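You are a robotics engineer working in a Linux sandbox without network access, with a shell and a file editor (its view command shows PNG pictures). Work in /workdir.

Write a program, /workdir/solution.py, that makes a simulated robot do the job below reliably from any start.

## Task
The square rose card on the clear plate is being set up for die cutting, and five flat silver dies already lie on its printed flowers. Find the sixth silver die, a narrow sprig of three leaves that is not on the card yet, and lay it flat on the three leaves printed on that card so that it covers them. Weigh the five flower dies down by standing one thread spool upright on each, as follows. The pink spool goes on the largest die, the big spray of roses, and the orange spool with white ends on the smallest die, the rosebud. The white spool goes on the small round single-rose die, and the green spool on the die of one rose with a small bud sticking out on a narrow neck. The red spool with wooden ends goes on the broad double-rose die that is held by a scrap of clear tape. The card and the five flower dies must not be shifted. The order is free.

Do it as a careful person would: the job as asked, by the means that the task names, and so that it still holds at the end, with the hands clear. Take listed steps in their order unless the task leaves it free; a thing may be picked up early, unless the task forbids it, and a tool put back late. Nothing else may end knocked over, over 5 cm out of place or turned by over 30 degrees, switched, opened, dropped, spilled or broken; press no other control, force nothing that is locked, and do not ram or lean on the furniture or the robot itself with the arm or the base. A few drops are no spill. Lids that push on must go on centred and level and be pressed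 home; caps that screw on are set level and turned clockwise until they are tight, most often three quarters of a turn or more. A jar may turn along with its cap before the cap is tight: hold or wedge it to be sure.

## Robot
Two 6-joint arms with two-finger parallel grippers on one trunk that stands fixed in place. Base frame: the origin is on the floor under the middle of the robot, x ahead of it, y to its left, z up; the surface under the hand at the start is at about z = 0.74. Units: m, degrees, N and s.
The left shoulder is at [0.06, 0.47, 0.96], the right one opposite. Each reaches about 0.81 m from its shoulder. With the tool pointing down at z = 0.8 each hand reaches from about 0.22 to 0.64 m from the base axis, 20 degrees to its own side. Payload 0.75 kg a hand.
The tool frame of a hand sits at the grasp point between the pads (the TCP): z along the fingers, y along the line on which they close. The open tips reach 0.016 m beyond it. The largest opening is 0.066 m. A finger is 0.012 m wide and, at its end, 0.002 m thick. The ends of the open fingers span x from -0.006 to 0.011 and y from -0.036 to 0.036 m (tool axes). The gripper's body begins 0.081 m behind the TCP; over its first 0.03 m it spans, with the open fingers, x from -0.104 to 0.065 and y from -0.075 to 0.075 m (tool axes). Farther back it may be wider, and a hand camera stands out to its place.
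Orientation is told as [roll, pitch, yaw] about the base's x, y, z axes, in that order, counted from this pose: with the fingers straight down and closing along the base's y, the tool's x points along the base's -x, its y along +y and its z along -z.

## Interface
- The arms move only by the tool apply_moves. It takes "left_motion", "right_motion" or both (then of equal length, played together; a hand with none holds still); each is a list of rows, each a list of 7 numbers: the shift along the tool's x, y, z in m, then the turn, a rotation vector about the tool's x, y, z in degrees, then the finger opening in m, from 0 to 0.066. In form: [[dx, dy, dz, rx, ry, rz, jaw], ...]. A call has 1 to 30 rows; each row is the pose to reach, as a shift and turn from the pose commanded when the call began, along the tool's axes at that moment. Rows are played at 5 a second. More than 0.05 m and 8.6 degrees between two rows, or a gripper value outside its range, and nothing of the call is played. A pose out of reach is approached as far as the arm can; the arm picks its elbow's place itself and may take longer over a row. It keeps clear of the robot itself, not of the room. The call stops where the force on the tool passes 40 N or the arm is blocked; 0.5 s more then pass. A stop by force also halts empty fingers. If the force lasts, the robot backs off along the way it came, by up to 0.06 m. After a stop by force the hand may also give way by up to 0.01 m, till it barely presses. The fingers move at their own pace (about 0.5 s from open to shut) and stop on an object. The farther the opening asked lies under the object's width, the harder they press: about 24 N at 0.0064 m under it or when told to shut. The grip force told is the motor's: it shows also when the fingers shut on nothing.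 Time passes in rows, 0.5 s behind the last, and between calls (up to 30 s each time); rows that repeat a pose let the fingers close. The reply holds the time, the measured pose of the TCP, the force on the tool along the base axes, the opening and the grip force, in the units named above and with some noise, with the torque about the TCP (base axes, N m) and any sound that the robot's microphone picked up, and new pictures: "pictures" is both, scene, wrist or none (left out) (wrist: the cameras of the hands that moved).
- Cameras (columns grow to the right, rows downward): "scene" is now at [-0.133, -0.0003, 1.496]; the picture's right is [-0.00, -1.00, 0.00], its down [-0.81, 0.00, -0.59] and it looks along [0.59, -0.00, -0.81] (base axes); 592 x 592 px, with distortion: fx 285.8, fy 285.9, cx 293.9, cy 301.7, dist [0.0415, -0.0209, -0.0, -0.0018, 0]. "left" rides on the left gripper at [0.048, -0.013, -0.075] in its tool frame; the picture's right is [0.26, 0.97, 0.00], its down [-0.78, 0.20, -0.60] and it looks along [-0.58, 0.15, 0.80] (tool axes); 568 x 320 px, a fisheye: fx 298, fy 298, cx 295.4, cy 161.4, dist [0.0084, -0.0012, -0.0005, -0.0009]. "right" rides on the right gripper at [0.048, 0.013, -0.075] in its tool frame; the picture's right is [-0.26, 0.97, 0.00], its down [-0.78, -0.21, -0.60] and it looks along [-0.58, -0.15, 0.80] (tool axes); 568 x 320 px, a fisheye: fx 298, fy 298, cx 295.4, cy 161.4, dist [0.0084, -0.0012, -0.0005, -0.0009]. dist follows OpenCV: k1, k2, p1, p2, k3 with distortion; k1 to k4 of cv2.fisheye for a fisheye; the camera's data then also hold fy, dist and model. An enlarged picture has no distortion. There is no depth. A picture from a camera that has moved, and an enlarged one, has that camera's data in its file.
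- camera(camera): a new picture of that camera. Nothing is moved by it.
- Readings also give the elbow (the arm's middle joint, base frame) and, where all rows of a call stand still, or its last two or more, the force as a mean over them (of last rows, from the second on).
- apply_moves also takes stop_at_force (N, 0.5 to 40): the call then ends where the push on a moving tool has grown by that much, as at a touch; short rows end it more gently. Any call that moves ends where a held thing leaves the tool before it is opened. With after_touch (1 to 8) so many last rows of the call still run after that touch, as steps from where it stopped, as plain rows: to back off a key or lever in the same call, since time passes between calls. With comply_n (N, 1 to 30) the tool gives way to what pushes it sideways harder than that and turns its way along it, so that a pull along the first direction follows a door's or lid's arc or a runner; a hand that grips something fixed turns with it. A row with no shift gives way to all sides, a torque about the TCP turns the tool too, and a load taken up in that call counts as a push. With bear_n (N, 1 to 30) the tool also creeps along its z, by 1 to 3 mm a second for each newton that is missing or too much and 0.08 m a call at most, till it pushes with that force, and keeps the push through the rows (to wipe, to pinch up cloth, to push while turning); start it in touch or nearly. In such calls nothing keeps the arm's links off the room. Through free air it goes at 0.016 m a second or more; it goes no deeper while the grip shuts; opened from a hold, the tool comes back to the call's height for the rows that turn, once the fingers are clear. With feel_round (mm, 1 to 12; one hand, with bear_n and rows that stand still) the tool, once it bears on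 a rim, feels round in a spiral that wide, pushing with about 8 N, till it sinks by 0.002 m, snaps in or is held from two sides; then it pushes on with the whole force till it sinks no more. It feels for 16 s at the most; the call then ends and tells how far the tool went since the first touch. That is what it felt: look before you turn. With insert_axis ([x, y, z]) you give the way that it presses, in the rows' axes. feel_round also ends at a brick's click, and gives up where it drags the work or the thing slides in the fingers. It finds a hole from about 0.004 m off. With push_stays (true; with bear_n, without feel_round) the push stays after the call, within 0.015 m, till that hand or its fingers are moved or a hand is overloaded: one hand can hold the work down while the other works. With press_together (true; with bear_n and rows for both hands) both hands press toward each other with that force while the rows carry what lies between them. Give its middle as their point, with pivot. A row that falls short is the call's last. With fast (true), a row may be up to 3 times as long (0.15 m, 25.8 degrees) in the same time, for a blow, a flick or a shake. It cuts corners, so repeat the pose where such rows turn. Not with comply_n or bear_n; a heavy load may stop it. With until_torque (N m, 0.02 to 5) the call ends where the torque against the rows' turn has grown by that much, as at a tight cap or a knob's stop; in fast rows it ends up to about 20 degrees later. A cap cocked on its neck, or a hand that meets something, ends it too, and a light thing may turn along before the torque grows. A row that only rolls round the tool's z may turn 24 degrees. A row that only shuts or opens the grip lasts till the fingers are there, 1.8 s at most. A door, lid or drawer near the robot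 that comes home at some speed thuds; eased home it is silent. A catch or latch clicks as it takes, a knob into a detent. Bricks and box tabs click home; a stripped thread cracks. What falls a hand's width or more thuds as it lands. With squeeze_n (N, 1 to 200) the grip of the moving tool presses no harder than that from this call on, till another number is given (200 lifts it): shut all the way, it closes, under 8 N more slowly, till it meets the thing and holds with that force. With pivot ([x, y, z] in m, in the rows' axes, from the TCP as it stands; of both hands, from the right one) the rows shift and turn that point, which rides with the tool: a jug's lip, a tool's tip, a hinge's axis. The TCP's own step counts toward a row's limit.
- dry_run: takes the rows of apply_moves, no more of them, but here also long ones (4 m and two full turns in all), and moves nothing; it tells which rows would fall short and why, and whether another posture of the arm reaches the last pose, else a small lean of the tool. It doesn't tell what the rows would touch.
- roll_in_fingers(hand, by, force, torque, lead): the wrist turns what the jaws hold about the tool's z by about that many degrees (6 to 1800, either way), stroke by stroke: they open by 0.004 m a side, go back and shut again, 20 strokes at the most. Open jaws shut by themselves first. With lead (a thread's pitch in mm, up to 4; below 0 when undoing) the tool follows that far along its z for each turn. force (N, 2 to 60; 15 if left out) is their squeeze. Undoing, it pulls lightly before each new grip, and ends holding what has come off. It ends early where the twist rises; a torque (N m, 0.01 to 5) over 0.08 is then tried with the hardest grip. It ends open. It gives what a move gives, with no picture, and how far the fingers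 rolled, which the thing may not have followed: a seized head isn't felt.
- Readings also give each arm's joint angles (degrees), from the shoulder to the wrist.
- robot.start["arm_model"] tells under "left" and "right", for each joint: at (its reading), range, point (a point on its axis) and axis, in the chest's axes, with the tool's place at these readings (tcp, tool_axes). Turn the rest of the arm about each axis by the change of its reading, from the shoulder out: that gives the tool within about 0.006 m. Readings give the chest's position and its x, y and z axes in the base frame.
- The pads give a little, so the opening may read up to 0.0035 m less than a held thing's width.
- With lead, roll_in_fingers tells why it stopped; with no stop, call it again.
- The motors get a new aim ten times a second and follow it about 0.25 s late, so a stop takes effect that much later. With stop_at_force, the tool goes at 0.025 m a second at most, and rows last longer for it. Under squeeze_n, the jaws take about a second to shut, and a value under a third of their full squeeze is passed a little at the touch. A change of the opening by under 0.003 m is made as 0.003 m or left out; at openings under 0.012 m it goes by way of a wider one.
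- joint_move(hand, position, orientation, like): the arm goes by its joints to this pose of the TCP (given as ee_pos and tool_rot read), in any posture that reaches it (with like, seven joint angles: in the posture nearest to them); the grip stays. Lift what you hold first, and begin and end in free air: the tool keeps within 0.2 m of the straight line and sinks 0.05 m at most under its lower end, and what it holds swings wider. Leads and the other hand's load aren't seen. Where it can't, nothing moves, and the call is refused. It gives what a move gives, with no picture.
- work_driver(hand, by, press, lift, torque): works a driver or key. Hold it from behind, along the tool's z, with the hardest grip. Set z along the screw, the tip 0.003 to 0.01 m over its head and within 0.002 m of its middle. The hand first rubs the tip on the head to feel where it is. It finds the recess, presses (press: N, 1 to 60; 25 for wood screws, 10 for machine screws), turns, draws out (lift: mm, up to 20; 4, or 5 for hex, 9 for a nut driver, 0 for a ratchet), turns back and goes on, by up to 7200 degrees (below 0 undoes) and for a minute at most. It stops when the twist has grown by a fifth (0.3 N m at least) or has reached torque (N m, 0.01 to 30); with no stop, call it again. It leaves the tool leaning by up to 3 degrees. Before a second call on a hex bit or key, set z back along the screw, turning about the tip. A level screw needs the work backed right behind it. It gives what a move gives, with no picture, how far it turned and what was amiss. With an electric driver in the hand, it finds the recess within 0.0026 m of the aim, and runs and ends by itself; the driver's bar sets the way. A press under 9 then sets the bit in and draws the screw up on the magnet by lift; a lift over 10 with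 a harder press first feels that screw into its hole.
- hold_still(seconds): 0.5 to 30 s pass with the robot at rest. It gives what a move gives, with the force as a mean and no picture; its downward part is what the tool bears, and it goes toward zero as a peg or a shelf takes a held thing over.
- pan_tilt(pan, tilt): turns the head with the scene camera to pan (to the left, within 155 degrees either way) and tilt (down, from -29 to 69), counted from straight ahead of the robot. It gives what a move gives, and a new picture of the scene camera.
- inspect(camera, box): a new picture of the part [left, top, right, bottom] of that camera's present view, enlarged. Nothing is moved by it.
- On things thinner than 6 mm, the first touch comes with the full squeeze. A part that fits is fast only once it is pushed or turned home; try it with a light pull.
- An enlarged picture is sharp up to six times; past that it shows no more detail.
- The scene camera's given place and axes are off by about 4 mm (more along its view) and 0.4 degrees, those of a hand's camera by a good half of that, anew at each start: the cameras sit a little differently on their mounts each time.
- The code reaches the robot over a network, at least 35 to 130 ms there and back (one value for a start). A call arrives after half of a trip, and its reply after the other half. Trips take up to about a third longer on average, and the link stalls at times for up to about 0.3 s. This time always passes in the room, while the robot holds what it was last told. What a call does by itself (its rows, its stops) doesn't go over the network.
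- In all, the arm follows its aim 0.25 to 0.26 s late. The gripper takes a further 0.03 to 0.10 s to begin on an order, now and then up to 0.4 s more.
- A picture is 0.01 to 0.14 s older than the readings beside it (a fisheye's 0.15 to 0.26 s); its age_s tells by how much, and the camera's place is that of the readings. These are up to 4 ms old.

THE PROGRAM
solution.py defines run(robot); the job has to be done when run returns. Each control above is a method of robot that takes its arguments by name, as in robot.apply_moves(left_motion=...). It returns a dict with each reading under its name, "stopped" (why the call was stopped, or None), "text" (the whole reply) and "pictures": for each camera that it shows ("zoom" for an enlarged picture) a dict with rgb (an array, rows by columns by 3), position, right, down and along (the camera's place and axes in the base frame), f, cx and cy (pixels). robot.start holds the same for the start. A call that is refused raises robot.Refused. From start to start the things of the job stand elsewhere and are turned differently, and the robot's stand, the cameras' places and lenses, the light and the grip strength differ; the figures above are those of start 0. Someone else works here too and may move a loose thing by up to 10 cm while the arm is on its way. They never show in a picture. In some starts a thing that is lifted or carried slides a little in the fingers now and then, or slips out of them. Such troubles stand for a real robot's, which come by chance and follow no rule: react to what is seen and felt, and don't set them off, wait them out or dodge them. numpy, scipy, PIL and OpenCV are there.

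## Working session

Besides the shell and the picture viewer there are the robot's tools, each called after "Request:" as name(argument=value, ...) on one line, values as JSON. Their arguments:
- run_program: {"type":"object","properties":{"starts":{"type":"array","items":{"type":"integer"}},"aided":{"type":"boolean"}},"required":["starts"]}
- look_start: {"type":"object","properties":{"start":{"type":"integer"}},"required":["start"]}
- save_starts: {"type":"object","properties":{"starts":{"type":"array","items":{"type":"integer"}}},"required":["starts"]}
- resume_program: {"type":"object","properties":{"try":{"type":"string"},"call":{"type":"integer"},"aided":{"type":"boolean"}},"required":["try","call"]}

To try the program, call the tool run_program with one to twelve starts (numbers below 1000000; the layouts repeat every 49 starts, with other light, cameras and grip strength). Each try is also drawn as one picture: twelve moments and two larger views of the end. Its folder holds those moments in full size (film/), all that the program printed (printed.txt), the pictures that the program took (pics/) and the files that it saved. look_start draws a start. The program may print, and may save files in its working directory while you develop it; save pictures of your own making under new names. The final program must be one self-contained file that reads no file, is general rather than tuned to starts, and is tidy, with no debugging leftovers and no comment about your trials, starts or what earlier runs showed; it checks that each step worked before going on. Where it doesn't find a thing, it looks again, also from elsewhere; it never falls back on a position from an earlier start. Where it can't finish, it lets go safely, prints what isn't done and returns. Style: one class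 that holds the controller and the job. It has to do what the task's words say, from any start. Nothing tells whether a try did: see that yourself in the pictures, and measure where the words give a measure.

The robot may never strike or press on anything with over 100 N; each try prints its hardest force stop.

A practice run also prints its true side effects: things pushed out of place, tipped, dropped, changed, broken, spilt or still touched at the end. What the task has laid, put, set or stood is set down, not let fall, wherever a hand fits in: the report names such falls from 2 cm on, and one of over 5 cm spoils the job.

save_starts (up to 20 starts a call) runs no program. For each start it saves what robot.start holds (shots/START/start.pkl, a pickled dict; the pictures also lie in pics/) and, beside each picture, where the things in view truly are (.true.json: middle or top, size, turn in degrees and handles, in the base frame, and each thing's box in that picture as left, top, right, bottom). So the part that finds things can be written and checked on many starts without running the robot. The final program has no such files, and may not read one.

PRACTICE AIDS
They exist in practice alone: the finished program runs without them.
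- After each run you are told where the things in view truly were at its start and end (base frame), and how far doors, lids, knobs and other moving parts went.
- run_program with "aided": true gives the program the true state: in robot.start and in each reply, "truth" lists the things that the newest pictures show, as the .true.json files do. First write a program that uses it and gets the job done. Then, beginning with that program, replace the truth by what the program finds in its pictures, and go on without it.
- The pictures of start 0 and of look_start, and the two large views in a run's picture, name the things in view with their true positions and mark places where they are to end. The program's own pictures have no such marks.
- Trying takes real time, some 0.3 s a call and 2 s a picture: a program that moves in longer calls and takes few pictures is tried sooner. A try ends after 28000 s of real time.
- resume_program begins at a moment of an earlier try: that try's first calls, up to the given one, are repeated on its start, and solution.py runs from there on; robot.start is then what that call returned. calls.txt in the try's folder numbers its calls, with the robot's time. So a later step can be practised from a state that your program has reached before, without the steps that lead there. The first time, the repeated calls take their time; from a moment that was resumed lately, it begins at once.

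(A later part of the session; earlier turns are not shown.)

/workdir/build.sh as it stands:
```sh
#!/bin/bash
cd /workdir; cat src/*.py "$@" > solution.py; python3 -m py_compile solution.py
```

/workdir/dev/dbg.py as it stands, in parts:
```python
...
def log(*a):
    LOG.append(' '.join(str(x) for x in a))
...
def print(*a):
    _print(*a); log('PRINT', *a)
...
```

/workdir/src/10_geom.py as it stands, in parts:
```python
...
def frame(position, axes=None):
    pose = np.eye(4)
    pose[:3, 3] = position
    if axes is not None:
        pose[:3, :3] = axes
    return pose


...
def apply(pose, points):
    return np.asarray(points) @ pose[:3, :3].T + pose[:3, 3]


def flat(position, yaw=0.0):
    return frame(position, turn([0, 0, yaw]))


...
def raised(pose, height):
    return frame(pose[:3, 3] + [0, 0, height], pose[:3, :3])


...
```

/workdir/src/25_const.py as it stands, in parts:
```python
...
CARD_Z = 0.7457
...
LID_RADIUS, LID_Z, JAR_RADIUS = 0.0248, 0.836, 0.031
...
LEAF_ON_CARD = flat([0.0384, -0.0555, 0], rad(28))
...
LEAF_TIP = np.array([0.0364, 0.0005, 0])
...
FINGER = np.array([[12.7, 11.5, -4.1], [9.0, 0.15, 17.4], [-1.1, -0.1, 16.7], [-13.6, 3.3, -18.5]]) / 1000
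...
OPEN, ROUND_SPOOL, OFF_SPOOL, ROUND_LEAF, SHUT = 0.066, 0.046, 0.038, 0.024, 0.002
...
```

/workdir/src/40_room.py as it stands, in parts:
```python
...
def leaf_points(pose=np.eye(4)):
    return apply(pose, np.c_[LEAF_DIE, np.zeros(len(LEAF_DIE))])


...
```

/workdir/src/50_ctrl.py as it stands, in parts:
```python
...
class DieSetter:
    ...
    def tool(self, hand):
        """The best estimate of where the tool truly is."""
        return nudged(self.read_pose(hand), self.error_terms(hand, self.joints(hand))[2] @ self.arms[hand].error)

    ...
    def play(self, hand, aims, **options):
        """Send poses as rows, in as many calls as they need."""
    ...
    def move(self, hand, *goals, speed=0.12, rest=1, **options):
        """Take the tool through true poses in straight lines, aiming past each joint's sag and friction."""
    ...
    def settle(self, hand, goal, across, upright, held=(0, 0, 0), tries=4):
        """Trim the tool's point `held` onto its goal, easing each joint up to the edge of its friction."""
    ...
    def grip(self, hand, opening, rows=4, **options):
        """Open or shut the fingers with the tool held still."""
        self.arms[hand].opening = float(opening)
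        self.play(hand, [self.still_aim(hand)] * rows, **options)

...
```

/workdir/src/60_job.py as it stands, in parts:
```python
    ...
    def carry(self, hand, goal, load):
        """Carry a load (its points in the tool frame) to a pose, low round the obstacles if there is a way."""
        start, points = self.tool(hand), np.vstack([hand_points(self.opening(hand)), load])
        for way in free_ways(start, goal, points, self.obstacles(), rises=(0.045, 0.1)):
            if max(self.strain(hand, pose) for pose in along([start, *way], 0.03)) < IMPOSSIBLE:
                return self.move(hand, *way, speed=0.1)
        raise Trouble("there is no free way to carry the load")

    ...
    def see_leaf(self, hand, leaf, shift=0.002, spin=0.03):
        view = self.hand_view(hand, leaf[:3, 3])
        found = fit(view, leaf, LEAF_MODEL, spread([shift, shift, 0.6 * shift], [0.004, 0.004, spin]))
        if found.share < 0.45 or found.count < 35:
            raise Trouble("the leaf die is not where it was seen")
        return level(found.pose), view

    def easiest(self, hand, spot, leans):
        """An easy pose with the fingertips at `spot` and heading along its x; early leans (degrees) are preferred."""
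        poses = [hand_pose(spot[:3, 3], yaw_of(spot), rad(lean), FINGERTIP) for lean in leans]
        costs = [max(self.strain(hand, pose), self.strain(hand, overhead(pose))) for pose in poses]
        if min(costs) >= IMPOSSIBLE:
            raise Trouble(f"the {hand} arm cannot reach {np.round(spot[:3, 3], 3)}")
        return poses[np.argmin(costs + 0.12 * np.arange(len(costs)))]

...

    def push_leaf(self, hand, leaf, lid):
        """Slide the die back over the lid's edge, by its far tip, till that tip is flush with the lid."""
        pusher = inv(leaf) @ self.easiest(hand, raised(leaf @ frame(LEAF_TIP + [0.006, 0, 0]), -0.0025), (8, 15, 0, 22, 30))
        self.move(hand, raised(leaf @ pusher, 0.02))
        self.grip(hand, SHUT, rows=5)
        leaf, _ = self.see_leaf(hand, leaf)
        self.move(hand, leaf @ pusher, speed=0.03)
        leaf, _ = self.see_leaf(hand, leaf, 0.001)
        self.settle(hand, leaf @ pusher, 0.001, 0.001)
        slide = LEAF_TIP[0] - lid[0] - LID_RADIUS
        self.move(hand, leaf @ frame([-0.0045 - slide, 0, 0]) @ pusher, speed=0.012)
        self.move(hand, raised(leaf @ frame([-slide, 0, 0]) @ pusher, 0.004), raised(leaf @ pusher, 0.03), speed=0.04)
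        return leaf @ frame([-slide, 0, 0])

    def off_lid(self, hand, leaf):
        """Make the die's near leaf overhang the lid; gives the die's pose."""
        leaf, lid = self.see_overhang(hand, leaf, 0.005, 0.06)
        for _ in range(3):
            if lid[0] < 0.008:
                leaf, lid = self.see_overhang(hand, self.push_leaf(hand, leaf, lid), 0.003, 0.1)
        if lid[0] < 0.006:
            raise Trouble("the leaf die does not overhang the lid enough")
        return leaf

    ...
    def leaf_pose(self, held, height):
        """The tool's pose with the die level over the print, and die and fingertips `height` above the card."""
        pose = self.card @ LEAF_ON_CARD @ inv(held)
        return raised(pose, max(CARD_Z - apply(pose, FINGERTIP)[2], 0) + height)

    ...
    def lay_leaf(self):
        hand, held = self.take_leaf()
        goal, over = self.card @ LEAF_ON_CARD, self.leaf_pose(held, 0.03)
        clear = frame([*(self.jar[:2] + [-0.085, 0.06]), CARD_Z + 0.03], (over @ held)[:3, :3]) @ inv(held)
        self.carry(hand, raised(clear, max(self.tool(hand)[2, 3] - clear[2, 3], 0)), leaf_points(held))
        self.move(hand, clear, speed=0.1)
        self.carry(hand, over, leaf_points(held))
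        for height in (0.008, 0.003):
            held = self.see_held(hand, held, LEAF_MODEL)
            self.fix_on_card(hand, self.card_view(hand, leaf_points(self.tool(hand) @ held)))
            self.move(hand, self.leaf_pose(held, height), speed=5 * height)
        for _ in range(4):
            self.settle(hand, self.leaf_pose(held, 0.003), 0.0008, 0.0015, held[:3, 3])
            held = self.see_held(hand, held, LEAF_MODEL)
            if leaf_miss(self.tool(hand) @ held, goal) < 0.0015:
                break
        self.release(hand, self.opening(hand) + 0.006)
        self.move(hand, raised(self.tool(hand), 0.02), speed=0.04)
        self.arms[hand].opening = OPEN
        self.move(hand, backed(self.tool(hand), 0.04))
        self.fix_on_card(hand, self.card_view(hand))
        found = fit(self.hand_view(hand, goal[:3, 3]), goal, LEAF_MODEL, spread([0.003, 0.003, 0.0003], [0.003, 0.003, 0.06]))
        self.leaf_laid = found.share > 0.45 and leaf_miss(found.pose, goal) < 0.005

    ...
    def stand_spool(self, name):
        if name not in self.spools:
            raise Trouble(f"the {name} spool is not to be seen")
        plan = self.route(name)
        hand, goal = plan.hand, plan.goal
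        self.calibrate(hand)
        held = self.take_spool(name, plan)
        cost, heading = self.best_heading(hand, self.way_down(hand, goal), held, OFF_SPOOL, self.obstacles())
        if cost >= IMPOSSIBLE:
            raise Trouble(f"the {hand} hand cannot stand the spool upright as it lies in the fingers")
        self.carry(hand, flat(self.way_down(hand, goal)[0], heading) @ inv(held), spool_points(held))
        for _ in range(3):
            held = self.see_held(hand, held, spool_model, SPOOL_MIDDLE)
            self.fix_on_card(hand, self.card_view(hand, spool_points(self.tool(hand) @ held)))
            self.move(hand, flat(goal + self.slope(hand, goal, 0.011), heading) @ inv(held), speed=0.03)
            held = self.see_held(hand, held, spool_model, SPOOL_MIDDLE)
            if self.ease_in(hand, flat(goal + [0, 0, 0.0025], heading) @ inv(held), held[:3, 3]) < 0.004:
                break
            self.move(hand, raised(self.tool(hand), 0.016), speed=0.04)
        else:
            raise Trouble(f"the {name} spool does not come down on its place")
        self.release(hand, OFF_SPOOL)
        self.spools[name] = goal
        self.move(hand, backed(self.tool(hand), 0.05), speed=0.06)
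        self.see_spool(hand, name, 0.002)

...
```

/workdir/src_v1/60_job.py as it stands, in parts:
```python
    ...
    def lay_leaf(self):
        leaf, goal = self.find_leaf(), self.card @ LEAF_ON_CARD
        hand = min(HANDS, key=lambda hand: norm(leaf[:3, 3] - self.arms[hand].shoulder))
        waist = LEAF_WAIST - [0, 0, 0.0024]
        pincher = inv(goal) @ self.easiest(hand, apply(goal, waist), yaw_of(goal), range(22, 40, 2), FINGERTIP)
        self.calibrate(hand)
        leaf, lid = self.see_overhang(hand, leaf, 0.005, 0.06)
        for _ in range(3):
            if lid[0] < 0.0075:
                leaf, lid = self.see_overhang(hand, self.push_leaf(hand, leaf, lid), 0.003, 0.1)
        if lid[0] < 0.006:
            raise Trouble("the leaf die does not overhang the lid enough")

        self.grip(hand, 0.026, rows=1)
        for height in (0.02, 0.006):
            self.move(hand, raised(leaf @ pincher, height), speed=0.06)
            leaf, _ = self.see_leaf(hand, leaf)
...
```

View /workdir/m.png

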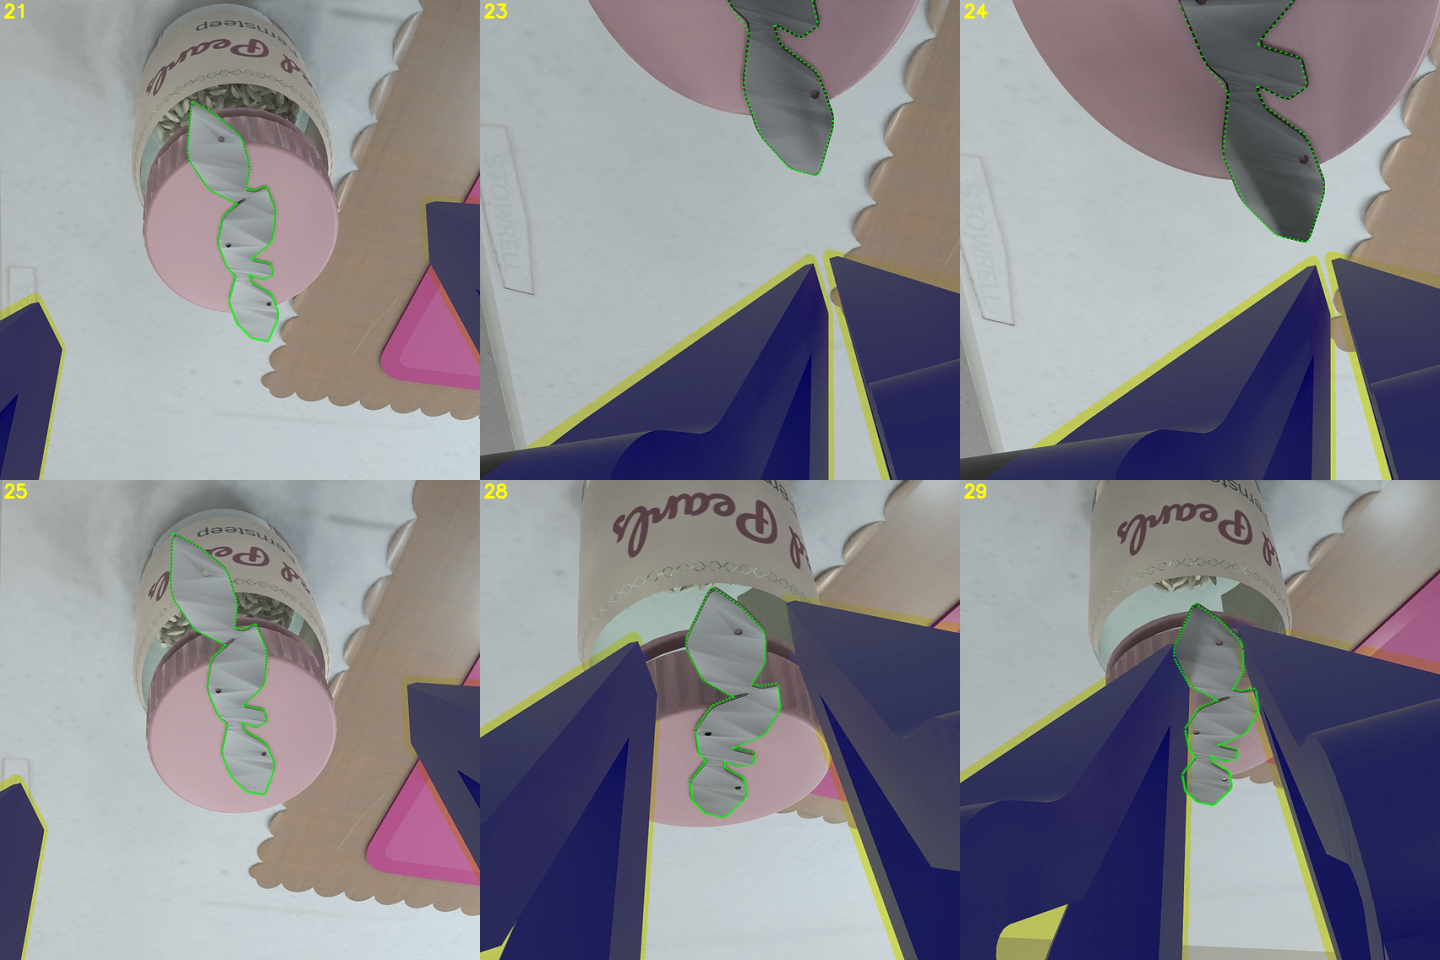

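```bash
cd /workdir && for r in 035_start15 035_start21 035_start6; do echo == $r; grep -B7 -A4 "ease_in" runs/$r/log.txt | grep "TRUE\|ease_in\|release" | cut -c1-110; done
```

```text
== 035_start15
      TRUE thread spool (0.36, 0.022, 0.776, 99.0, 1)
      TRUE thread spool (0.361, 0.02, 0.775, 99.0, 1)
      TRUE thread spool (0.361, 0.02, 0.772, 99.0, 1)
      TRUE thread spool (0.363, 0.018, 0.771, 99.0, 1)
      TRUE thread spool (0.363, 0.018, 0.77, 99.0, 1)
  ease_in c191 t323 miss [-0.   0.9 -0.9] elbow 79
      TRUE thread spool (0.363, 0.018, 0.762, 99.0, 0)
  release c192 t324 ('left', 0.038) 0.0381
      TRUE thread spool (0.586, -0.066, 0.778, 50.0, 0)
      TRUE thread spool (0.588, -0.065, 0.776, 50.0, 0)
      TRUE thread spool (0.589, -0.064, 0.775, 50.0, 0)
      TRUE thread spool (0.589, -0.065, 0.77, 50.0, 0)
  ease_in c223 t368 miss [1.2 1.4 0.4] elbow 49
      TRUE thread spool (0.589, -0.065, 0.768, 51.0, 0)
      TRUE single rose die (0.59, -0.065, 0.746, -92.0, 0)
  release c224 t369 ('right', 0.038) 0.0384
      TRUE thread spool (0.574, -0.002, 0.78, -134.0, 1)
      TRUE thread spool (0.575, -0.003, 0.779, -134.0, 0)
      TRUE thread spool (0.575, -0.002, 0.777, -134.0, 1)
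      TRUE thread spool (0.576, -0.004, 0.775, -134.0, 0)
      TRUE thread spool (0.576, -0.003, 0.773, -134.0, 1)
  ease_in c250 t408 miss [ 0.  -1.4 -0.3] elbow 44
      TRUE thread spool (0.577, -0.002, 0.768, -133.0, 1)
  release c251 t409 ('left', 0.038) 0.0384
      TRUE thread spool (0.537, -0.097, 0.779, -156.0, 0)
      TRUE thread spool (0.538, -0.096, 0.777, -156.0, 0)
      TRUE thread spool (0.539, -0.095, 0.775, -155.0, 0)
      TRUE thread spool (0.54, -0.095, 0.774, -155.0, 0)
      TRUE thread spool (0.54, -0.096, 0.772, -155.0, 0)
  ease_in c275 t440 miss [ 0.6  0.6 -0.3] elbow 58
      TRUE thread spool (0.541, -0.095, 0.768, -155.0, 0)
  release c276 t441 ('right', 0.038) 0.0381
      TRUE thread spool (0.515, -0.021, 0.779, 164.0, 1)
      TRUE thread spool (0.515, -0.022, 0.777, 164.0, 1)
      TRUE thread spool (0.516, -0.025, 0.775, 164.0, 1)
      TRUE thread spool (0.517, -0.026, 0.772, 164.0, 1)
  ease_in c299 t474 miss [-1.9 -0.6 -0.4] elbow 50
      TRUE thread spool (0.517, -0.026, 0.768, 164.0, 0)
  release c300 t475 ('left', 0.038) 0.0384
      TRUE thread spool (0.488, -0.095, 0.778, -8.0, 0)
      TRUE thread spool (0.49, -0.093, 0.776, -8.0, 0)
      TRUE thread spool (0.49, -0.093, 0.774, -8.0, 0)
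      TRUE thread spool (0.492, -0.092, 0.772, -8.0, 1)
      TRUE thread spool (0.492, -0.092, 0.771, -8.0, 1)
  ease_in c324 t506 miss [-0.4 -0.1 -0.7] elbow 66
      TRUE thread spool (0.492, -0.092, 0.768, -8.0, 0)
  release c325 t508 ('right', 0.038) 0.0381
== 035_start21
      TRUE thread spool (0.587, 0.04, 0.778, -111.0, 1)
      TRUE thread spool (0.588, 0.039, 0.776, -111.0, 1)
      TRUE thread spool (0.589, 0.037, 0.775, -111.0, 1)
      TRUE thread spool (0.589, 0.037, 0.774, -111.0, 1)
      TRUE thread spool (0.589, 0.038, 0.772, -111.0, 1)
  ease_in c196 t340 miss [-0.5 -0.7 -0.2] elbow 51
      TRUE thread spool (0.587, 0.037, 0.768, -111.0, 0)
      TRUE single rose die (0.589, 0.035, 0.746, -92.0, 0)
  release c197 t341 ('left', 0.038) 0.0386
      TRUE thread spool (0.576, 0.097, 0.779, 137.0, 0)
      TRUE thread spool (0.577, 0.096, 0.777, 137.0, 0)
      TRUE thread spool (0.577, 0.096, 0.776, 137.0, 0)
      TRUE thread spool (0.579, 0.095, 0.774, 137.0, 0)
      TRUE thread spool (0.578, 0.094, 0.773, 137.0, 1)
      TRUE thread spool (0.578, 0.094, 0.771, 137.0, 1)
  ease_in c222 t375 miss [ 0.1 -0.3  1.1] elbow 53
      TRUE thread spool (0.577, 0.094, 0.768, 138.0, 1)
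  release c223 t376 ('left', 0.038) 0.0378
      TRUE thread spool (0.537, 0.003, 0.777, 80.0, 1)
      TRUE thread spool (0.538, 0.003, 0.775, 80.0, 1)
      TRUE thread spool (0.539, 0.005, 0.773, 80.0, 1)
      TRUE thread spool (0.54, 0.006, 0.771, 80.0, 1)
  ease_in c246 t408 miss [ 1.6 -0.3 -0.8] elbow 49
      TRUE thread spool (0.538, 0.007, 0.768, 80.0, 0)
      TRUE rosebud die (0.541, 0.003, 0.746, -92.0, 0)
  release c247 t410 ('right', 0.038) 0.0375
      TRUE thread spool (0.514, 0.076, 0.778, -99.0, 0)
      TRUE thread spool (0.515, 0.075, 0.776, -99.0, 0)
      TRUE thread spool (0.516, 0.074, 0.773, -99.0, 0)
      TRUE thread spool (0.515, 0.073, 0.772, -99.0, 0)
  ease_in c273 t445 miss [ 1.2  0.  -0.4] elbow 59
      TRUE thread spool (0.515, 0.071, 0.768, -100.0, 0)
  release c274 t446 ('left', 0.038) 0.0375
      TRUE thread spool (0.489, 0.01, 0.777, 76.0, 0)
      TRUE thread spool (0.489, 0.01, 0.775, 76.0, 0)
      TRUE thread spool (0.49, 0.009, 0.772, 76.0, 0)
      TRUE thread spool (0.492, 0.008, 0.772, 76.0, 0)
      TRUE thread spool (0.493, 0.008, 0.769, 76.0, 0)
  ease_in c298 t478 miss [-0.8 -0.2  1. ] elbow 54
      TRUE thread spool (0.493, 0.008, 0.768, 76.0, 0)
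  release c299 t479 ('left', 0.038) 0.0378
== 035_start6
      TRUE thread spool (0.537, -0.012, 0.779, -33.0, 1)
      TRUE thread spool (0.537, -0.011, 0.777, -33.0, 1)
      TRUE thread spool (0.537, -0.011, 0.775, -33.0, 1)
      TRUE thread spool (0.538, -0.013, 0.774, -33.0, 1)
      TRUE thread spool (0.539, -0.012, 0.771, -33.0, 1)
  ease_in c196 t334 miss [ 0.3 -0.3  0.7] elbow 44
      TRUE thread spool (0.538, -0.012, 0.768, -33.0, 0)
  release c197 t336 ('left', 0.038) 0.0382
      TRUE thread spool (0.524, 0.048, 0.78, -111.0, 1)
      TRUE thread spool (0.526, 0.047, 0.778, -111.0, 1)
      TRUE thread spool (0.527, 0.046, 0.775, -111.0, 1)
      TRUE thread spool (0.528, 0.045, 0.774, -111.0, 1)
  ease_in c221 t369 miss [-0.3 -0.4 -1. ] elbow 46
      TRUE thread spool (0.528, 0.046, 0.768, -110.0, 1)
  release c222 t372 ('left', 0.038) 0.0376
      TRUE thread spool (0.487, -0.047, 0.777, -73.0, 0)
      TRUE thread spool (0.488, -0.046, 0.775, -73.0, 0)
      TRUE thread spool (0.49, -0.045, 0.774, -73.0, 0)
      TRUE thread spool (0.49, -0.045, 0.771, -73.0, 0)
  ease_in c252 t414 miss [ 1.5  0.6 -0.3] elbow 60
      TRUE thread spool (0.491, -0.044, 0.768, -73.0, 0)
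  release c253 t415 ('right', 0.038) 0.038
      TRUE thread spool (0.463, 0.027, 0.778, -55.0, 0)
      TRUE thread spool (0.465, 0.025, 0.777, -55.0, 0)
      TRUE thread spool (0.465, 0.025, 0.774, -55.0, 0)
      TRUE thread spool (0.466, 0.024, 0.772, -55.0, 0)
  ease_in c276 t446 miss [ 0.3 -0.4 -0.6] elbow 54
      TRUE thread spool (0.467, 0.023, 0.768, -55.0, 0)
  release c277 t449 ('left', 0.038) 0.0377
      TRUE thread spool (0.439, -0.045, 0.777, 70.0, 0)
      TRUE thread spool (0.442, -0.043, 0.777, 70.0, 1)
      TRUE thread spool (0.442, -0.043, 0.774, 70.0, 1)
      TRUE thread spool (0.442, -0.043, 0.771, 70.0, 1)
  ease_in c299 t478 miss [ 0.8  1.  -0.6] elbow 66
      TRUE thread spool (0.442, -0.042, 0.768, 70.0, 0)
  release c300 t480 ('right', 0.038) 0.0377
```

```bash
cd /workdir && python - <<'EOF'
p='src/60_job.py'; s=open(p).read()
a=s.index('    def push_leaf('); b=s.index('    def off_lid(')
s=s[:a]+'''    def push_leaf(self, hand, leaf, lid):
        """Slide the die back over the lid's edge, by its far tip, till the fingers are almost at the lid."""
        pusher = inv(leaf) @ self.easiest(hand, raised(leaf @ frame(LEAF_TIP + [0.006, 0, 0]), -0.0025), (8, 15, 0, 22, 30))
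        self.move(hand, raised(leaf @ pusher, 0.02))
        self.grip(hand, SHUT, rows=5)
        leaf, _ = self.see_leaf(hand, leaf)
        self.move(hand, leaf @ pusher, speed=0.03)
        leaf, _ = self.see_leaf(hand, leaf, 0.001)
        self.settle(hand, leaf @ pusher, 0.001, 0.001)
        rim = lid[0] + LID_RADIUS
        self.move(hand, leaf @ frame([rim - LEAF_TIP[0], 0, 0.0005]) @ pusher, speed=0.012)
        for _ in range(4):
            tip, back = apply(inv(leaf) @ self.tool(hand), FINGER[[1, 0]])
            spare = tip[0] - tip[2] * (back[0] - tip[0]) / (back[2] - tip[2]) - rim - 0.0008
            if spare > 0.0005:
                self.play(hand, [frame(-0.8 * spare * leaf[:3, 0]) @ self.arms[hand].command] * 2)
        self.move(hand, raised(frame(0.005 * leaf[:3, 0]) @ self.tool(hand), 0.002), raised(leaf @ pusher, 0.03), speed=0.04)
        return leaf @ frame([rim + 0.002 - LEAF_TIP[0], 0, 0])

'''+s[b:]
s=s.replace('''        goal, over = self.card @ LEAF_ON_CARD, self.leaf_pose(held, 0.03)
        clear = frame([*(self.jar[:2] + [-0.085, 0.06]), CARD_Z + 0.03], (over @ held)[:3, :3]) @ inv(held)
        self.carry(hand, raised(clear, max(self.tool(hand)[2, 3] - clear[2, 3], 0)), leaf_points(held))
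        self.move(hand, clear, speed=0.1)
        self.carry(hand, over, leaf_points(held))
''','''        goal = self.card @ LEAF_ON_CARD
        self.carry(hand, self.leaf_pose(held, 0.025), leaf_points(held))
''')
s=s.replace("flat(goal + [0, 0, 0.0025], heading)","flat(goal + [0, 0, 0.0017], heading)")
s=s.replace("if lid[0] < 0.008:","if lid[0] < 0.0075:")
open(p,'w').write(s)
EOF
cat > dev/fin.py <<'EOF'
import sys,re,glob,numpy as np
# troubles and final errors from the TRUE lines of aided logs
EXP={'rose spray die':(-3,2),'rose and bud die':(-3,-4),'double rose die':(-1,0),'single rose die':(0,1),'rosebud die':(-1,3)}
for d in sys.argv[1:]:
    L=open(d+'/log.txt').read().splitlines(); C=open(d+'/calls.txt').read().splitlines()
    print('==',d,'calls',len(C), C[-1].split()[1],'s', 'overhang',[l.split('[')[1].split()[0] for l in L if 'see_overhang' in l])
    for l in L:
        if any(k in l for k in ('PRINT','STOPPED','SOUND')) or ('TRUE' in l and 'die' in l and 'leaf' not in l) or ('TRUE' in l and ('card' in l or 'lid' in l)): print('  ',l.strip()[:150])
    print('   last leaf',[l.strip()[19:] for l in L if 'TRUE leaf' in l][-1:])
EOF
./build.sh dev/dbg.py
```

```text
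(no output)
```

Request:
run_program(starts=[15,21,6,9,10,11], aided=true)

```text
start 15: the program ran to its end; ended at 346 s after 245 calls; force stops 0; side effects: none; picture: runs/036_start15/film.png
truly, at the start (base frame, m): leaf trio die middle [0.571, -0.301, 0.837], turned -90.0 degrees; leaves printed on the pink topper top [0.575, -0.106, 0.746], turned -92.0 degrees; thread spool middle [0.397, 0.192, 0.762], turned 112.0 degrees; rose spray die middle [0.52, -0.029, 0.746], turned -92.0 degrees; thread spool middle [0.367, -0.222, 0.762], turned 9.0 degrees; rose and bud die middle [0.494, -0.088, 0.746], turned -92.0 degrees; thread spool middle [0.367, 0.071, 0.762], turned -94.0 degrees; double rose die middle [0.578, -0.007, 0.746], turned -92.0 degrees; thread spool middle [0.482, 0.156, 0.762], turned 138.0 degrees; single rose die middle [0.59, -0.064, 0.746], turned -92.0 degrees; thread spool middle [0.353, -0.064, 0.762], turned -140.0 degrees; rosebud die middle [0.542, -0.098, 0.746], turned -92.0 degrees; brown non-stick liner middle [0.524, -0.016, 0.74], turned -90.0 degrees; scored cutting plate middle [0.518, -0.049, 0.744], turned -91.0 degrees; pink rose topper card middle [0.539, -0.049, 0.746], turned -92.0 degrees; pink silicone mat middle [0.558, -0.038, 0.741], turned -90.0 degrees
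truly, at the end (base frame, m): leaf trio die middle [0.575, -0.106, 0.746], turned -92.0 degrees; leaves printed on the pink topper top [0.575, -0.106, 0.746], turned -92.0 degrees; thread spool middle [0.516, -0.025, 0.768], turned 163.0 degrees; rose spray die middle [0.52, -0.029, 0.746], turned -92.0 degrees; thread spool middle [0.493, -0.093, 0.768], turned -9.0 degrees; rose and bud die middle [0.494, -0.088, 0.746], turned -92.0 degrees; thread spool middle [0.576, -0.005, 0.768], turned -133.0 degrees; double rose die middle [0.578, -0.007, 0.746], turned -92.0 degrees; thread spool middle [0.588, -0.065, 0.768], turned 69.0 degrees; single rose die middle [0.59, -0.064, 0.746], turned -92.0 degrees; thread spool middle [0.54, -0.096, 0.768], turned -156.0 degrees; rosebud die middle [0.542, -0.098, 0.746], turned -92.0 degrees; frosted plastic shim middle [0.391, 0.374, 0.74], turned -52.0 degrees; bead jar lid middle [0.57, -0.3, 0.829], turned -90.0 degrees; bead jar middle [0.57, -0.3, 0.786], turned -90.0 degrees; smooth top plate middle [0.415, 0.655, 0.742], turned -2.0 degrees
the right arm was stopped: stopped in row 6 (right hand): the held thing left the tool; the commanded pose is now the measured one

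start 21: the program ran to its end; ended at 337 s after 240 calls; force stops 0; side effects: none; picture: runs/036_start21/film.png
truly, at the start (base frame, m): leaf trio die middle [0.571, -0.201, 0.837], turned -90.0 degrees; leaves printed on the pink topper top [0.575, -0.006, 0.746], turned -92.0 degrees; thread spool middle [0.36, 0.264, 0.762], turned -132.0 degrees; rose spray die middle [0.52, 0.071, 0.746], turned -92.0 degrees; thread spool middle [0.356, -0.016, 0.762], turned 44.0 degrees; rose and bud die middle [0.494, 0.012, 0.746], turned -92.0 degrees; thread spool middle [0.382, 0.143, 0.762], turned 88.0 degrees; double rose die middle [0.578, 0.093, 0.746], turned -92.0 degrees; thread spool middle [0.421, 0.297, 0.762], turned -159.0 degrees; single rose die middle [0.59, 0.036, 0.746], turned -92.0 degrees; thread spool middle [0.368, 0.041, 0.762], turned 113.0 degrees; rosebud die middle [0.542, 0.002, 0.746], turned -92.0 degrees; brown non-stick liner middle [0.524, 0.084, 0.74], turned -90.0 degrees; scored cutting plate middle [0.518, 0.051, 0.744], turned -91.0 degrees; pink rose topper card middle [0.539, 0.051, 0.746], turned -92.0 degrees; pink silicone mat middle [0.558, 0.062, 0.741], turned -90.0 degrees
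truly, at the end (base frame, m): leaf trio die middle [0.574, -0.005, 0.746], turned -93.0 degrees; thread spool middle [0.518, 0.073, 0.768], turned -88.0 degrees; rose spray die middle [0.52, 0.071, 0.746], turned -92.0 degrees; thread spool middle [0.493, 0.009, 0.768], turned 66.0 degrees; rose and bud die middle [0.494, 0.012, 0.746], turned -92.0 degrees; thread spool middle [0.575, 0.093, 0.768], turned 137.0 degrees; double rose die middle [0.578, 0.093, 0.746], turned -92.0 degrees; thread spool middle [0.59, 0.037, 0.768], turned -103.0 degrees; single rose die middle [0.59, 0.036, 0.746], turned -92.0 degrees; thread spool middle [0.542, 0.005, 0.768], turned 79.0 degrees; rosebud die middle [0.542, 0.002, 0.746], turned -92.0 degrees; frosted plastic shim middle [0.391, 0.474, 0.74], turned -52.0 degrees; bead jar lid middle [0.57, -0.2, 0.829], turned -90.0 degrees; bead jar middle [0.57, -0.2, 0.786], turned -90.0 degrees; clear grid ruler middle [0.635, 0.424, 0.741], turned 23.0 degrees; brown non-stick liner middle [0.524, 0.084, 0.74], turned -90.0 degrees
truly, parts that move: lamp switch turns from -9 (shut) to 9 (open) degrees: 9 at the start, 9 to 9 on the way, 9 at the end
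the right hand does not hold its load

start 6: the program ran to its end; ended at 291 s after 203 calls; force stops 0; side effects: none; picture: runs/036_start6/film.png
truly, at the start (base frame, m): leaf trio die middle [0.521, -0.251, 0.837], turned -90.0 degrees; leaves printed on the pink topper top [0.525, -0.056, 0.746], turned -92.0 degrees; thread spool middle [0.322, 0.175, 0.762], turned -95.0 degrees; rose spray die middle [0.47, 0.021, 0.746], turned -92.0 degrees; thread spool middle [0.333, -0.134, 0.762], turned 92.0 degrees; rose and bud die middle [0.444, -0.038, 0.746], turned -92.0 degrees; thread spool middle [0.315, 0.113, 0.762], turned -155.0 degrees; double rose die middle [0.528, 0.043, 0.746], turned -92.0 degrees; thread spool middle [0.401, 0.232, 0.762], turned -82.0 degrees; single rose die middle [0.54, -0.014, 0.746], turned -92.0 degrees; thread spool middle [0.306, -0.06, 0.762], turned -43.0 degrees; rosebud die middle [0.492, -0.048, 0.746], turned -92.0 degrees; bead jar lid middle [0.52, -0.25, 0.829], turned -90.0 degrees; lamp head middle [0.627, 0.163, 1.196], turned to -0.0 degrees (shut 0.0, open 60.0); bead jar middle [0.52, -0.25, 0.786], turned -90.0 degrees; brown non-stick liner middle [0.474, 0.034, 0.74], turned -90.0 degrees
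truly, at the end (base frame, m): leaf trio die middle [0.524, -0.056, 0.746], turned -92.0 degrees; leaves printed on the pink topper top [0.525, -0.056, 0.746], turned -92.0 degrees; thread spool middle [0.465, 0.023, 0.768], turned -55.0 degrees; rose spray die middle [0.47, 0.021, 0.746], turned -92.0 degrees; thread spool middle [0.443, -0.043, 0.768], turned 69.0 degrees; rose and bud die middle [0.444, -0.038, 0.746], turned -92.0 degrees; thread spool middle [0.526, 0.042, 0.768], turned -119.0 degrees; double rose die middle [0.528, 0.043, 0.746], turned -92.0 degrees; thread spool middle [0.539, -0.013, 0.768], turned -42.0 degrees; single rose die middle [0.54, -0.014, 0.746], turned -92.0 degrees; thread spool middle [0.492, -0.044, 0.768], turned -67.0 degrees; rosebud die middle [0.492, -0.048, 0.746], turned -92.0 degrees; frosted plastic shim middle [0.341, 0.424, 0.74], turned -52.0 degrees; bead jar lid middle [0.52, -0.25, 0.829], turned -90.0 degrees; bead jar middle [0.52, -0.25, 0.786], turned -90.0 degrees; clear grid ruler middle [0.585, 0.374, 0.741], turned 23.0 degrees
truly, parts that move: lamp head turns from 0 (shut) to 60 (open) degrees: -0 at the start, -0 to -0 on the way, -0 at the end; lamp switch turns from -9 (shut) to 9 (open) degrees: 9 at the start, 9 to 9 on the way, 9 at the end
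the white spool is not where it was seen

start 9: the program ran to its end; ended at 387 s after 247 calls; force stops 0; side effects: die leaves was dropped, not set down; picture: runs/036_start9/film.png
truly, at the start (base frame, m): leaf trio die middle [0.521, -0.251, 0.837], turned -90.0 degrees; leaves printed on the pink topper top [0.525, -0.056, 0.746], turned -92.0 degrees; thread spool middle [0.309, 0.158, 0.762], turned -41.0 degrees; rose spray die middle [0.47, 0.021, 0.746], turned -92.0 degrees; thread spool middle [0.311, -0.162, 0.762], turned 131.0 degrees; rose and bud die middle [0.444, -0.038, 0.746], turned -92.0 degrees; thread spool middle [0.331, 0.089, 0.762], turned 56.0 degrees; double rose die middle [0.528, 0.043, 0.746], turned -92.0 degrees; thread spool middle [0.369, 0.201, 0.762], turned -88.0 degrees; single rose die middle [0.54, -0.014, 0.746], turned -92.0 degrees; thread spool middle [0.304, -0.014, 0.762], turned 78.0 degrees; rosebud die middle [0.492, -0.048, 0.746], turned -92.0 degrees; lamp head middle [0.627, 0.163, 1.196], turned to -0.0 degrees (shut 0.0, open 60.0); brown non-stick liner middle [0.474, 0.034, 0.74], turned -90.0 degrees; scored cutting plate middle [0.468, 0.001, 0.744], turned -91.0 degrees; pink rose topper card middle [0.489, 0.001, 0.746], turned -92.0 degrees
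truly, at the end (base frame, m): leaf trio die middle [0.463, -0.183, 0.741], turned -76.0 degrees; leaves printed on the pink topper top [0.525, -0.056, 0.746], turned -92.0 degrees; thread spool middle [0.466, 0.023, 0.768], turned 3.0 degrees; rose spray die middle [0.47, 0.021, 0.746], turned -92.0 degrees; thread spool middle [0.441, -0.041, 0.768], turned 88.0 degrees; rose and bud die middle [0.444, -0.038, 0.746], turned -92.0 degrees; thread spool middle [0.531, 0.042, 0.768], turned 92.0 degrees; double rose die middle [0.528, 0.043, 0.746], turned -92.0 degrees; thread spool middle [0.539, -0.012, 0.768], turned -52.0 degrees; single rose die middle [0.54, -0.014, 0.746], turned -92.0 degrees; thread spool middle [0.492, -0.044, 0.768], turned 40.0 degrees; rosebud die middle [0.492, -0.048, 0.746], turned -92.0 degrees; frosted plastic shim middle [0.34, 0.424, 0.74], turned -52.0 degrees; bead jar lid middle [0.52, -0.25, 0.829], turned -90.0 degrees; bead jar middle [0.52, -0.25, 0.786], turned -90.0 degrees; clear grid ruler middle [0.585, 0.374, 0.741], turned 23.0 degrees
truly, parts that move: lamp head turns from 0 (shut) to 60 (open) degrees: -0 at the start, -0 to -0 on the way, -0 at the end; lamp switch turns from -9 (shut) to 9 (open) degrees: 9 at the start, 9 to 9 on the way, 9 at the end
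the right hand does not hold its load
the right hand does not hold its load
the right hand does not hold its load
the fallen leaf die is not where it was seen
the fallen leaf die is not where it was seen
the fallen leaf die is not where it was seen
the white spool is not where it was seen
Not done: the leaf die is not on its print

start 10: the program ran to its end; ended at 283 s after 206 calls; force stops 0; side effects: none; picture: runs/036_start10/film.png
truly, at the start (base frame, m): leaf trio die middle [0.521, -0.251, 0.837], turned -90.0 degrees; leaves printed on the pink topper top [0.525, -0.056, 0.746], turned -92.0 degrees; thread spool middle [0.331, 0.206, 0.762], turned -131.0 degrees; rose spray die middle [0.47, 0.021, 0.746], turned -92.0 degrees; thread spool middle [0.3, -0.18, 0.762], turned -108.0 degrees; rose and bud die middle [0.444, -0.038, 0.746], turned -92.0 degrees; thread spool middle [0.297, 0.086, 0.762], turned -7.0 degrees; double rose die middle [0.528, 0.043, 0.746], turned -92.0 degrees; thread spool middle [0.388, 0.231, 0.762], turned -5.0 degrees; single rose die middle [0.54, -0.014, 0.746], turned -92.0 degrees; thread spool middle [0.317, -0.051, 0.762], turned -127.0 degrees; rosebud die middle [0.492, -0.048, 0.746], turned -92.0 degrees; brown non-stick liner middle [0.474, 0.034, 0.74], turned -90.0 degrees; scored cutting plate middle [0.468, 0.001, 0.744], turned -91.0 degrees; pink rose topper card middle [0.489, 0.001, 0.746], turned -92.0 degrees; pink silicone mat middle [0.508, 0.012, 0.741], turned -90.0 degrees
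truly, at the end (base frame, m): leaf trio die middle [0.525, -0.055, 0.746], turned -93.0 degrees; leaves printed on the pink topper top [0.525, -0.056, 0.746], turned -92.0 degrees; thread spool middle [0.466, 0.023, 0.768], turned -84.0 degrees; rose spray die middle [0.47, 0.021, 0.746], turned -92.0 degrees; thread spool middle [0.444, -0.041, 0.768], turned -161.0 degrees; rose and bud die middle [0.444, -0.038, 0.746], turned -92.0 degrees; thread spool middle [0.527, 0.042, 0.768], turned 29.0 degrees; double rose die middle [0.528, 0.043, 0.746], turned -92.0 degrees; thread spool middle [0.539, -0.012, 0.768], turned 34.0 degrees; single rose die middle [0.54, -0.014, 0.746], turned -92.0 degrees; thread spool middle [0.492, -0.043, 0.768], turned -151.0 degrees; rosebud die middle [0.492, -0.048, 0.746], turned -92.0 degrees; frosted plastic shim middle [0.341, 0.424, 0.74], turned -52.0 degrees; bead jar lid middle [0.52, -0.25, 0.829], turned -90.0 degrees; bead jar middle [0.52, -0.25, 0.786], turned -90.0 degrees; clear grid ruler middle [0.585, 0.374, 0.741], turned 23.0 degrees
truly, parts that move: lamp switch turns from -9 (shut) to 9 (open) degrees: 9 at the start, 9 to 9 on the way, 9 at the end
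the white spool is not where it was seen

start 11: the program ran to its end; ended at 281 s after 194 calls; force stops 0; side effects: none; picture: runs/036_start11/film.png
truly, at the start (base frame, m): leaf trio die middle [0.471, -0.201, 0.837], turned -90.0 degrees; leaves printed on the pink topper top [0.475, -0.006, 0.746], turned -92.0 degrees; thread spool middle [0.245, 0.265, 0.762], turned -38.0 degrees; rose spray die middle [0.42, 0.071, 0.746], turned -92.0 degrees; thread spool middle [0.262, -0.062, 0.762], turned -84.0 degrees; rose and bud die middle [0.394, 0.012, 0.746], turned -92.0 degrees; thread spool middle [0.247, 0.197, 0.762], turned 6.0 degrees; double rose die middle [0.478, 0.093, 0.746], turned -92.0 degrees; thread spool middle [0.317, 0.298, 0.762], turned 60.0 degrees; single rose die middle [0.49, 0.036, 0.746], turned -92.0 degrees; thread spool middle [0.256, 0.049, 0.762], turned 134.0 degrees; rosebud die middle [0.442, 0.002, 0.746], turned -92.0 degrees; lamp head middle [0.577, 0.213, 1.196], turned to -0.0 degrees (shut 0.0, open 60.0); lamp switch middle [0.611, 0.308, 0.786], turned to 9.0 degrees (shut -9.0, open 9.0); white task lamp middle [0.638, 0.323, 0.975], turned -52.0 degrees; clear grid ruler middle [0.535, 0.424, 0.741], turned 23.0 degrees
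truly, at the end (base frame, m): leaf trio die middle [0.476, -0.006, 0.746], turned -92.0 degrees; thread spool middle [0.417, 0.073, 0.768], turned 84.0 degrees; rose spray die middle [0.42, 0.071, 0.746], turned -92.0 degrees; thread spool middle [0.392, 0.008, 0.768], turned -11.0 degrees; rose and bud die middle [0.394, 0.012, 0.746], turned -92.0 degrees; thread spool middle [0.478, 0.093, 0.768], turned 99.0 degrees; double rose die middle [0.478, 0.093, 0.746], turned -92.0 degrees; thread spool middle [0.489, 0.036, 0.768], turned 120.0 degrees; single rose die middle [0.49, 0.036, 0.746], turned -92.0 degrees; thread spool middle [0.441, 0.004, 0.768], turned 57.0 degrees; rosebud die middle [0.442, 0.002, 0.746], turned -92.0 degrees; frosted plastic shim middle [0.29, 0.474, 0.74], turned -52.0 degrees; bead jar lid middle [0.47, -0.2, 0.829], turned -90.0 degrees; bead jar middle [0.47, -0.2, 0.786], turned -90.0 degrees; clear grid ruler middle [0.535, 0.424, 0.741], turned 23.0 degrees; lamp head middle [0.577, 0.213, 1.196], turned to -0.0 degrees (shut 0.0, open 60.0)
truly, parts that move: lamp head turns from 0 (shut) to 60 (open) degrees: -0 at the start, -0 to -0 on the way, -0 at the end; lamp switch turns from -9 (shut) to 9 (open) degrees: 9 at the start, 9 to 9 on the way, 9 at the end
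```

```bash
cd /workdir && python dev/fin.py runs/036_* | cut -c1-140; for r in 036_start15 036_start21; do echo == $r; awk '/see_overhang/{n++} n>=1' runs/$r/log.txt | awk '/PRINT/{print; exit} {print}' | cut -c1-150 | tail -32; done
```

```text
== runs/036_start10 calls 206 282.7 s overhang ['-0.4', '16.']
   PRINT the white spool is not where it was seen
   last leaf ['(0.525, -0.055, 0.746, -93.0, 0)']
== runs/036_start11 calls 194 281.0 s overhang ['0.1', '9.4']
   last leaf ['(0.476, -0.006, 0.746, -92.0, 0)']
== runs/036_start15 calls 245 346.0 s overhang ['-0.3', '9.7', '-4.8', '10.2']
   STOPPED 38 stopped in row 6 (right hand): the held thing left the tool; the commanded pose is now the measured one
   PRINT the right arm was stopped: stopped in row 6 (right hand): the held thing left the tool; the commanded pose is now the measured one
   TRUE bead jar lid (0.569, -0.3, 0.829, -90.0, 0)
   last leaf ['(0.575, -0.106, 0.746, -92.0, 0)']
== runs/036_start21 calls 240 336.7 s overhang ['-0.2', '11.3', '5.7', '9.']
   PRINT the right hand does not hold its load
   last leaf ['(0.574, -0.005, 0.746, -93.0, 0)']
== runs/036_start6 calls 203 290.8 s overhang ['-0.4', '10.8']
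   TRUE bead jar lid (0.519, -0.25, 0.829, -90.0, 0)
   PRINT the white spool is not where it was seen
   last leaf ['(0.524, -0.056, 0.746, -92.0, 0)']
== runs/036_start9 calls 247 386.5 s overhang ['-0.3', '10.5', '19.8', '16.8']
   PRINT the right hand does not hold its load
   PRINT the right hand does not hold its load
   PRINT the right hand does not hold its load
   PRINT the fallen leaf die is not where it was seen
   PRINT the fallen leaf die is not where it was seen
   PRINT the fallen leaf die is not where it was seen
   PRINT the white spool is not where it was seen
   PRINT Not done: the leaf die is not on its print
   last leaf ['(0.463, -0.183, 0.741, -76.0, 180)']
== 036_start15
  see_overhang c21 t32 [-0.3  1.6  0.2]
  move c22 t34 r to [ 600.4 -278.8  873.4] miss [ 0.7 -0.3 -0.9] h28 l15
  grip c23 t36 ('right', 0.002) 0.001
   #23 leaf 0.77 n86 d [ 0.8 -2.1 -1.3] [0.1 0.1 0.6] at [ 561.4 -302.9  835.5] yaw 29.1 tilt 0.1
  move c25 t38 r to [ 601.8 -279.8  852.1] miss [ 0.7 -0.4 -0.2] h29 l15
   #24 leaf 0.66 n85 d [ 0.1  0.  -0.4] [0.1 0.  0.1] at [ 561.4 -302.9  835.1] yaw 29.3 tilt 0.1
  settle c26 t38 r to [ 601.8 -279.7  851.8] miss [ 0.7 -0.3 -0.5] h29 l15
      TRUE leaf trio die (0.563, -0.305, 0.837, -90.0, 0)
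  move c27 t41 r to [ 591.4 -285.5  852.3] miss [1.3 0.1 3. ] h29 l15
      TRUE leaf trio die (0.562, -0.306, 0.837, -91.0, 0)
  move c30 t45 r to [ 601.8 -279.7  881.8] miss [-0.2  0.1 -1.8] h29 l15
  move c31 t47 r to [ 532.  -319.4  908. ] miss [ 1.  -0.2  0.1] h29 l10
   #25 leaf 0.89 n233 d [-1.4  2.3  1.8] [-0.   0.  -1.7] at [ 550.4 -306.4  836.9] yaw 27.5 tilt 0.0
   #26 lid 0.70 n84 d [-0.3  0.   0.2] [-0.  0. -0.] at [ 558.2 -300.4  837.1] yaw -0.0 tilt 0.0
  see_overhang c32 t47 [9.7 1.8 0.2]
  move c33 t50 r to [ 527.3 -317.7  878.8] miss [ 0.2 -0.7  2.4] h41 l22
   #27 leaf 0.85 n223 d [ 0.2 -0.7 -0.4] [-0.1 -0.1 -0.2] at [ 550.9 -306.9  836.5] yaw 27.4 tilt 0.1
  move c35 t52 r to [ 527.7 -318.1  858.4] miss [ 0.2  0.3 -0. ] h40 l22
   #28 leaf 0.78 n205 d [-1.  -0.1 -0.2] [-0.  0.  0.] at [ 550.  -307.5  836.3] yaw 27.4 tilt 0.1
  settle c36 t52 r to [ 526.8 -318.7  857.2] miss [-0.6 -0.2 -1.2] h40 l22
  move c37 t54 r to [ 526.8 -318.7  853.2] miss [ 0.3  0.2 -0. ] h40 l22
  settle c37 t54 r to [ 526.8 -318.7  853.2] miss [ 0.3  0.2 -0. ] h40 l22
      TRUE leaf trio die (0.569, -0.292, 0.837, -80.0, 0)
   STOPPED 38 stopped in row 6 (right hand): the held thing left the tool; the commanded pose is now the measured one
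PRINT the right arm was stopped: stopped in row 6 (right hand): the held thing left the tool; the commanded pose is now the measured one
== 036_start21
  see_overhang c21 t32 [-0.2  1.5 -0.1]
  move c22 t35 r to [ 613.  -181.7  873.9] miss [0.2 0.6 0.4] h29 l30
  grip c23 t37 ('right', 0.002) 0.0011
   #25 leaf 0.61 n63 d [ 1.1  0.5 -0.6] [0.  0.2 0.1] at [ 577.5 -201.   836.3] yaw 28.7 tilt 0.2
  move c25 t39 r to [ 613.7 -180.7  853.4] miss [0.7 1.3 0.4] h29 l30
   #26 leaf 0.73 n108 d [ 0.5 -0.  -1. ] [0.1 0.3 0.4] at [ 577.9 -200.8  835.3] yaw 29.0 tilt 0.4
  settle c30 t44 r to [ 614.  -180.2  852.4] miss [0.8 0.9 1.5] h29 l30
      TRUE leaf trio die (0.558, -0.197, 0.837, -107.0, 0)
  move c31 t46 r to [ 603.7 -186.   852.9] miss [0.6 0.7 3.5] h29 l30
  move c32 t49 r to [ 614.  -180.2  882.4] miss [0.3 1.  3.1] h29 l30
  move c33 t51 r to [ 548.6 -217.1  908.2] miss [-0.8  0.2  1. ] h29 l10
   #27 leaf 0.88 n230 d [-0.3  8.5  0.7] [ -0.    0.  -17.4] at [ 565.  -198.3  836. ] yaw 11.7 tilt 0.0
   #28 lid 0.73 n88 d [ 0.1  0.3 -0.4] [-0.2  0.1  0. ] at [ 577.  -200.9  835.6] yaw -0.0 tilt 0.2
  see_overhang c34 t51 [11.3 -5.  -0.4]
  move c35 t54 r to [ 536.5 -204.2  878. ] miss [-0.6  0.5  2.4] h25 l32
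   #29 leaf 0.71 n186 d [-0.8  1.3  0.8] [0.1 0.3 0.5] at [ 563.9 -197.2  836.9] yaw 12.2 tilt 0.3
  move c37 t56 r to [ 535.6 -203.4  858.8] miss [-0.4  0.   2.2] h25 l32
   #30 leaf 0.81 n212 d [-0.6  0.5 -0.4] [ 0.1  0.4 -0.1] at [ 563.3 -196.9  836.5] yaw 12.0 tilt 0.5
  settle c40 t59 r to [ 534.9 -203.   857.4] miss [ 0.3 -0.2  1.8] h25 l32
  move c41 t60 r to [ 534.9 -203.   853.4] miss [ 1.6 -0.7  2.2] h25 l32
  settle c44 t64 r to [ 534.9 -203.   853.4] miss [-0.2  0.1  0.4] h25 l32
      TRUE leaf trio die (0.554, -0.191, 0.839, -78.0, 13)
  grip c45 t66 ('right', 0) 0.0
      TRUE leaf trio die (0.554, -0.191, 0.837, -75.0, 0)
  move c46 t68 r to [ 532.  -204.3  865.5] miss [-0.1  0.2  2.4] h25 l32
PRINT the right hand does not hold its load
```

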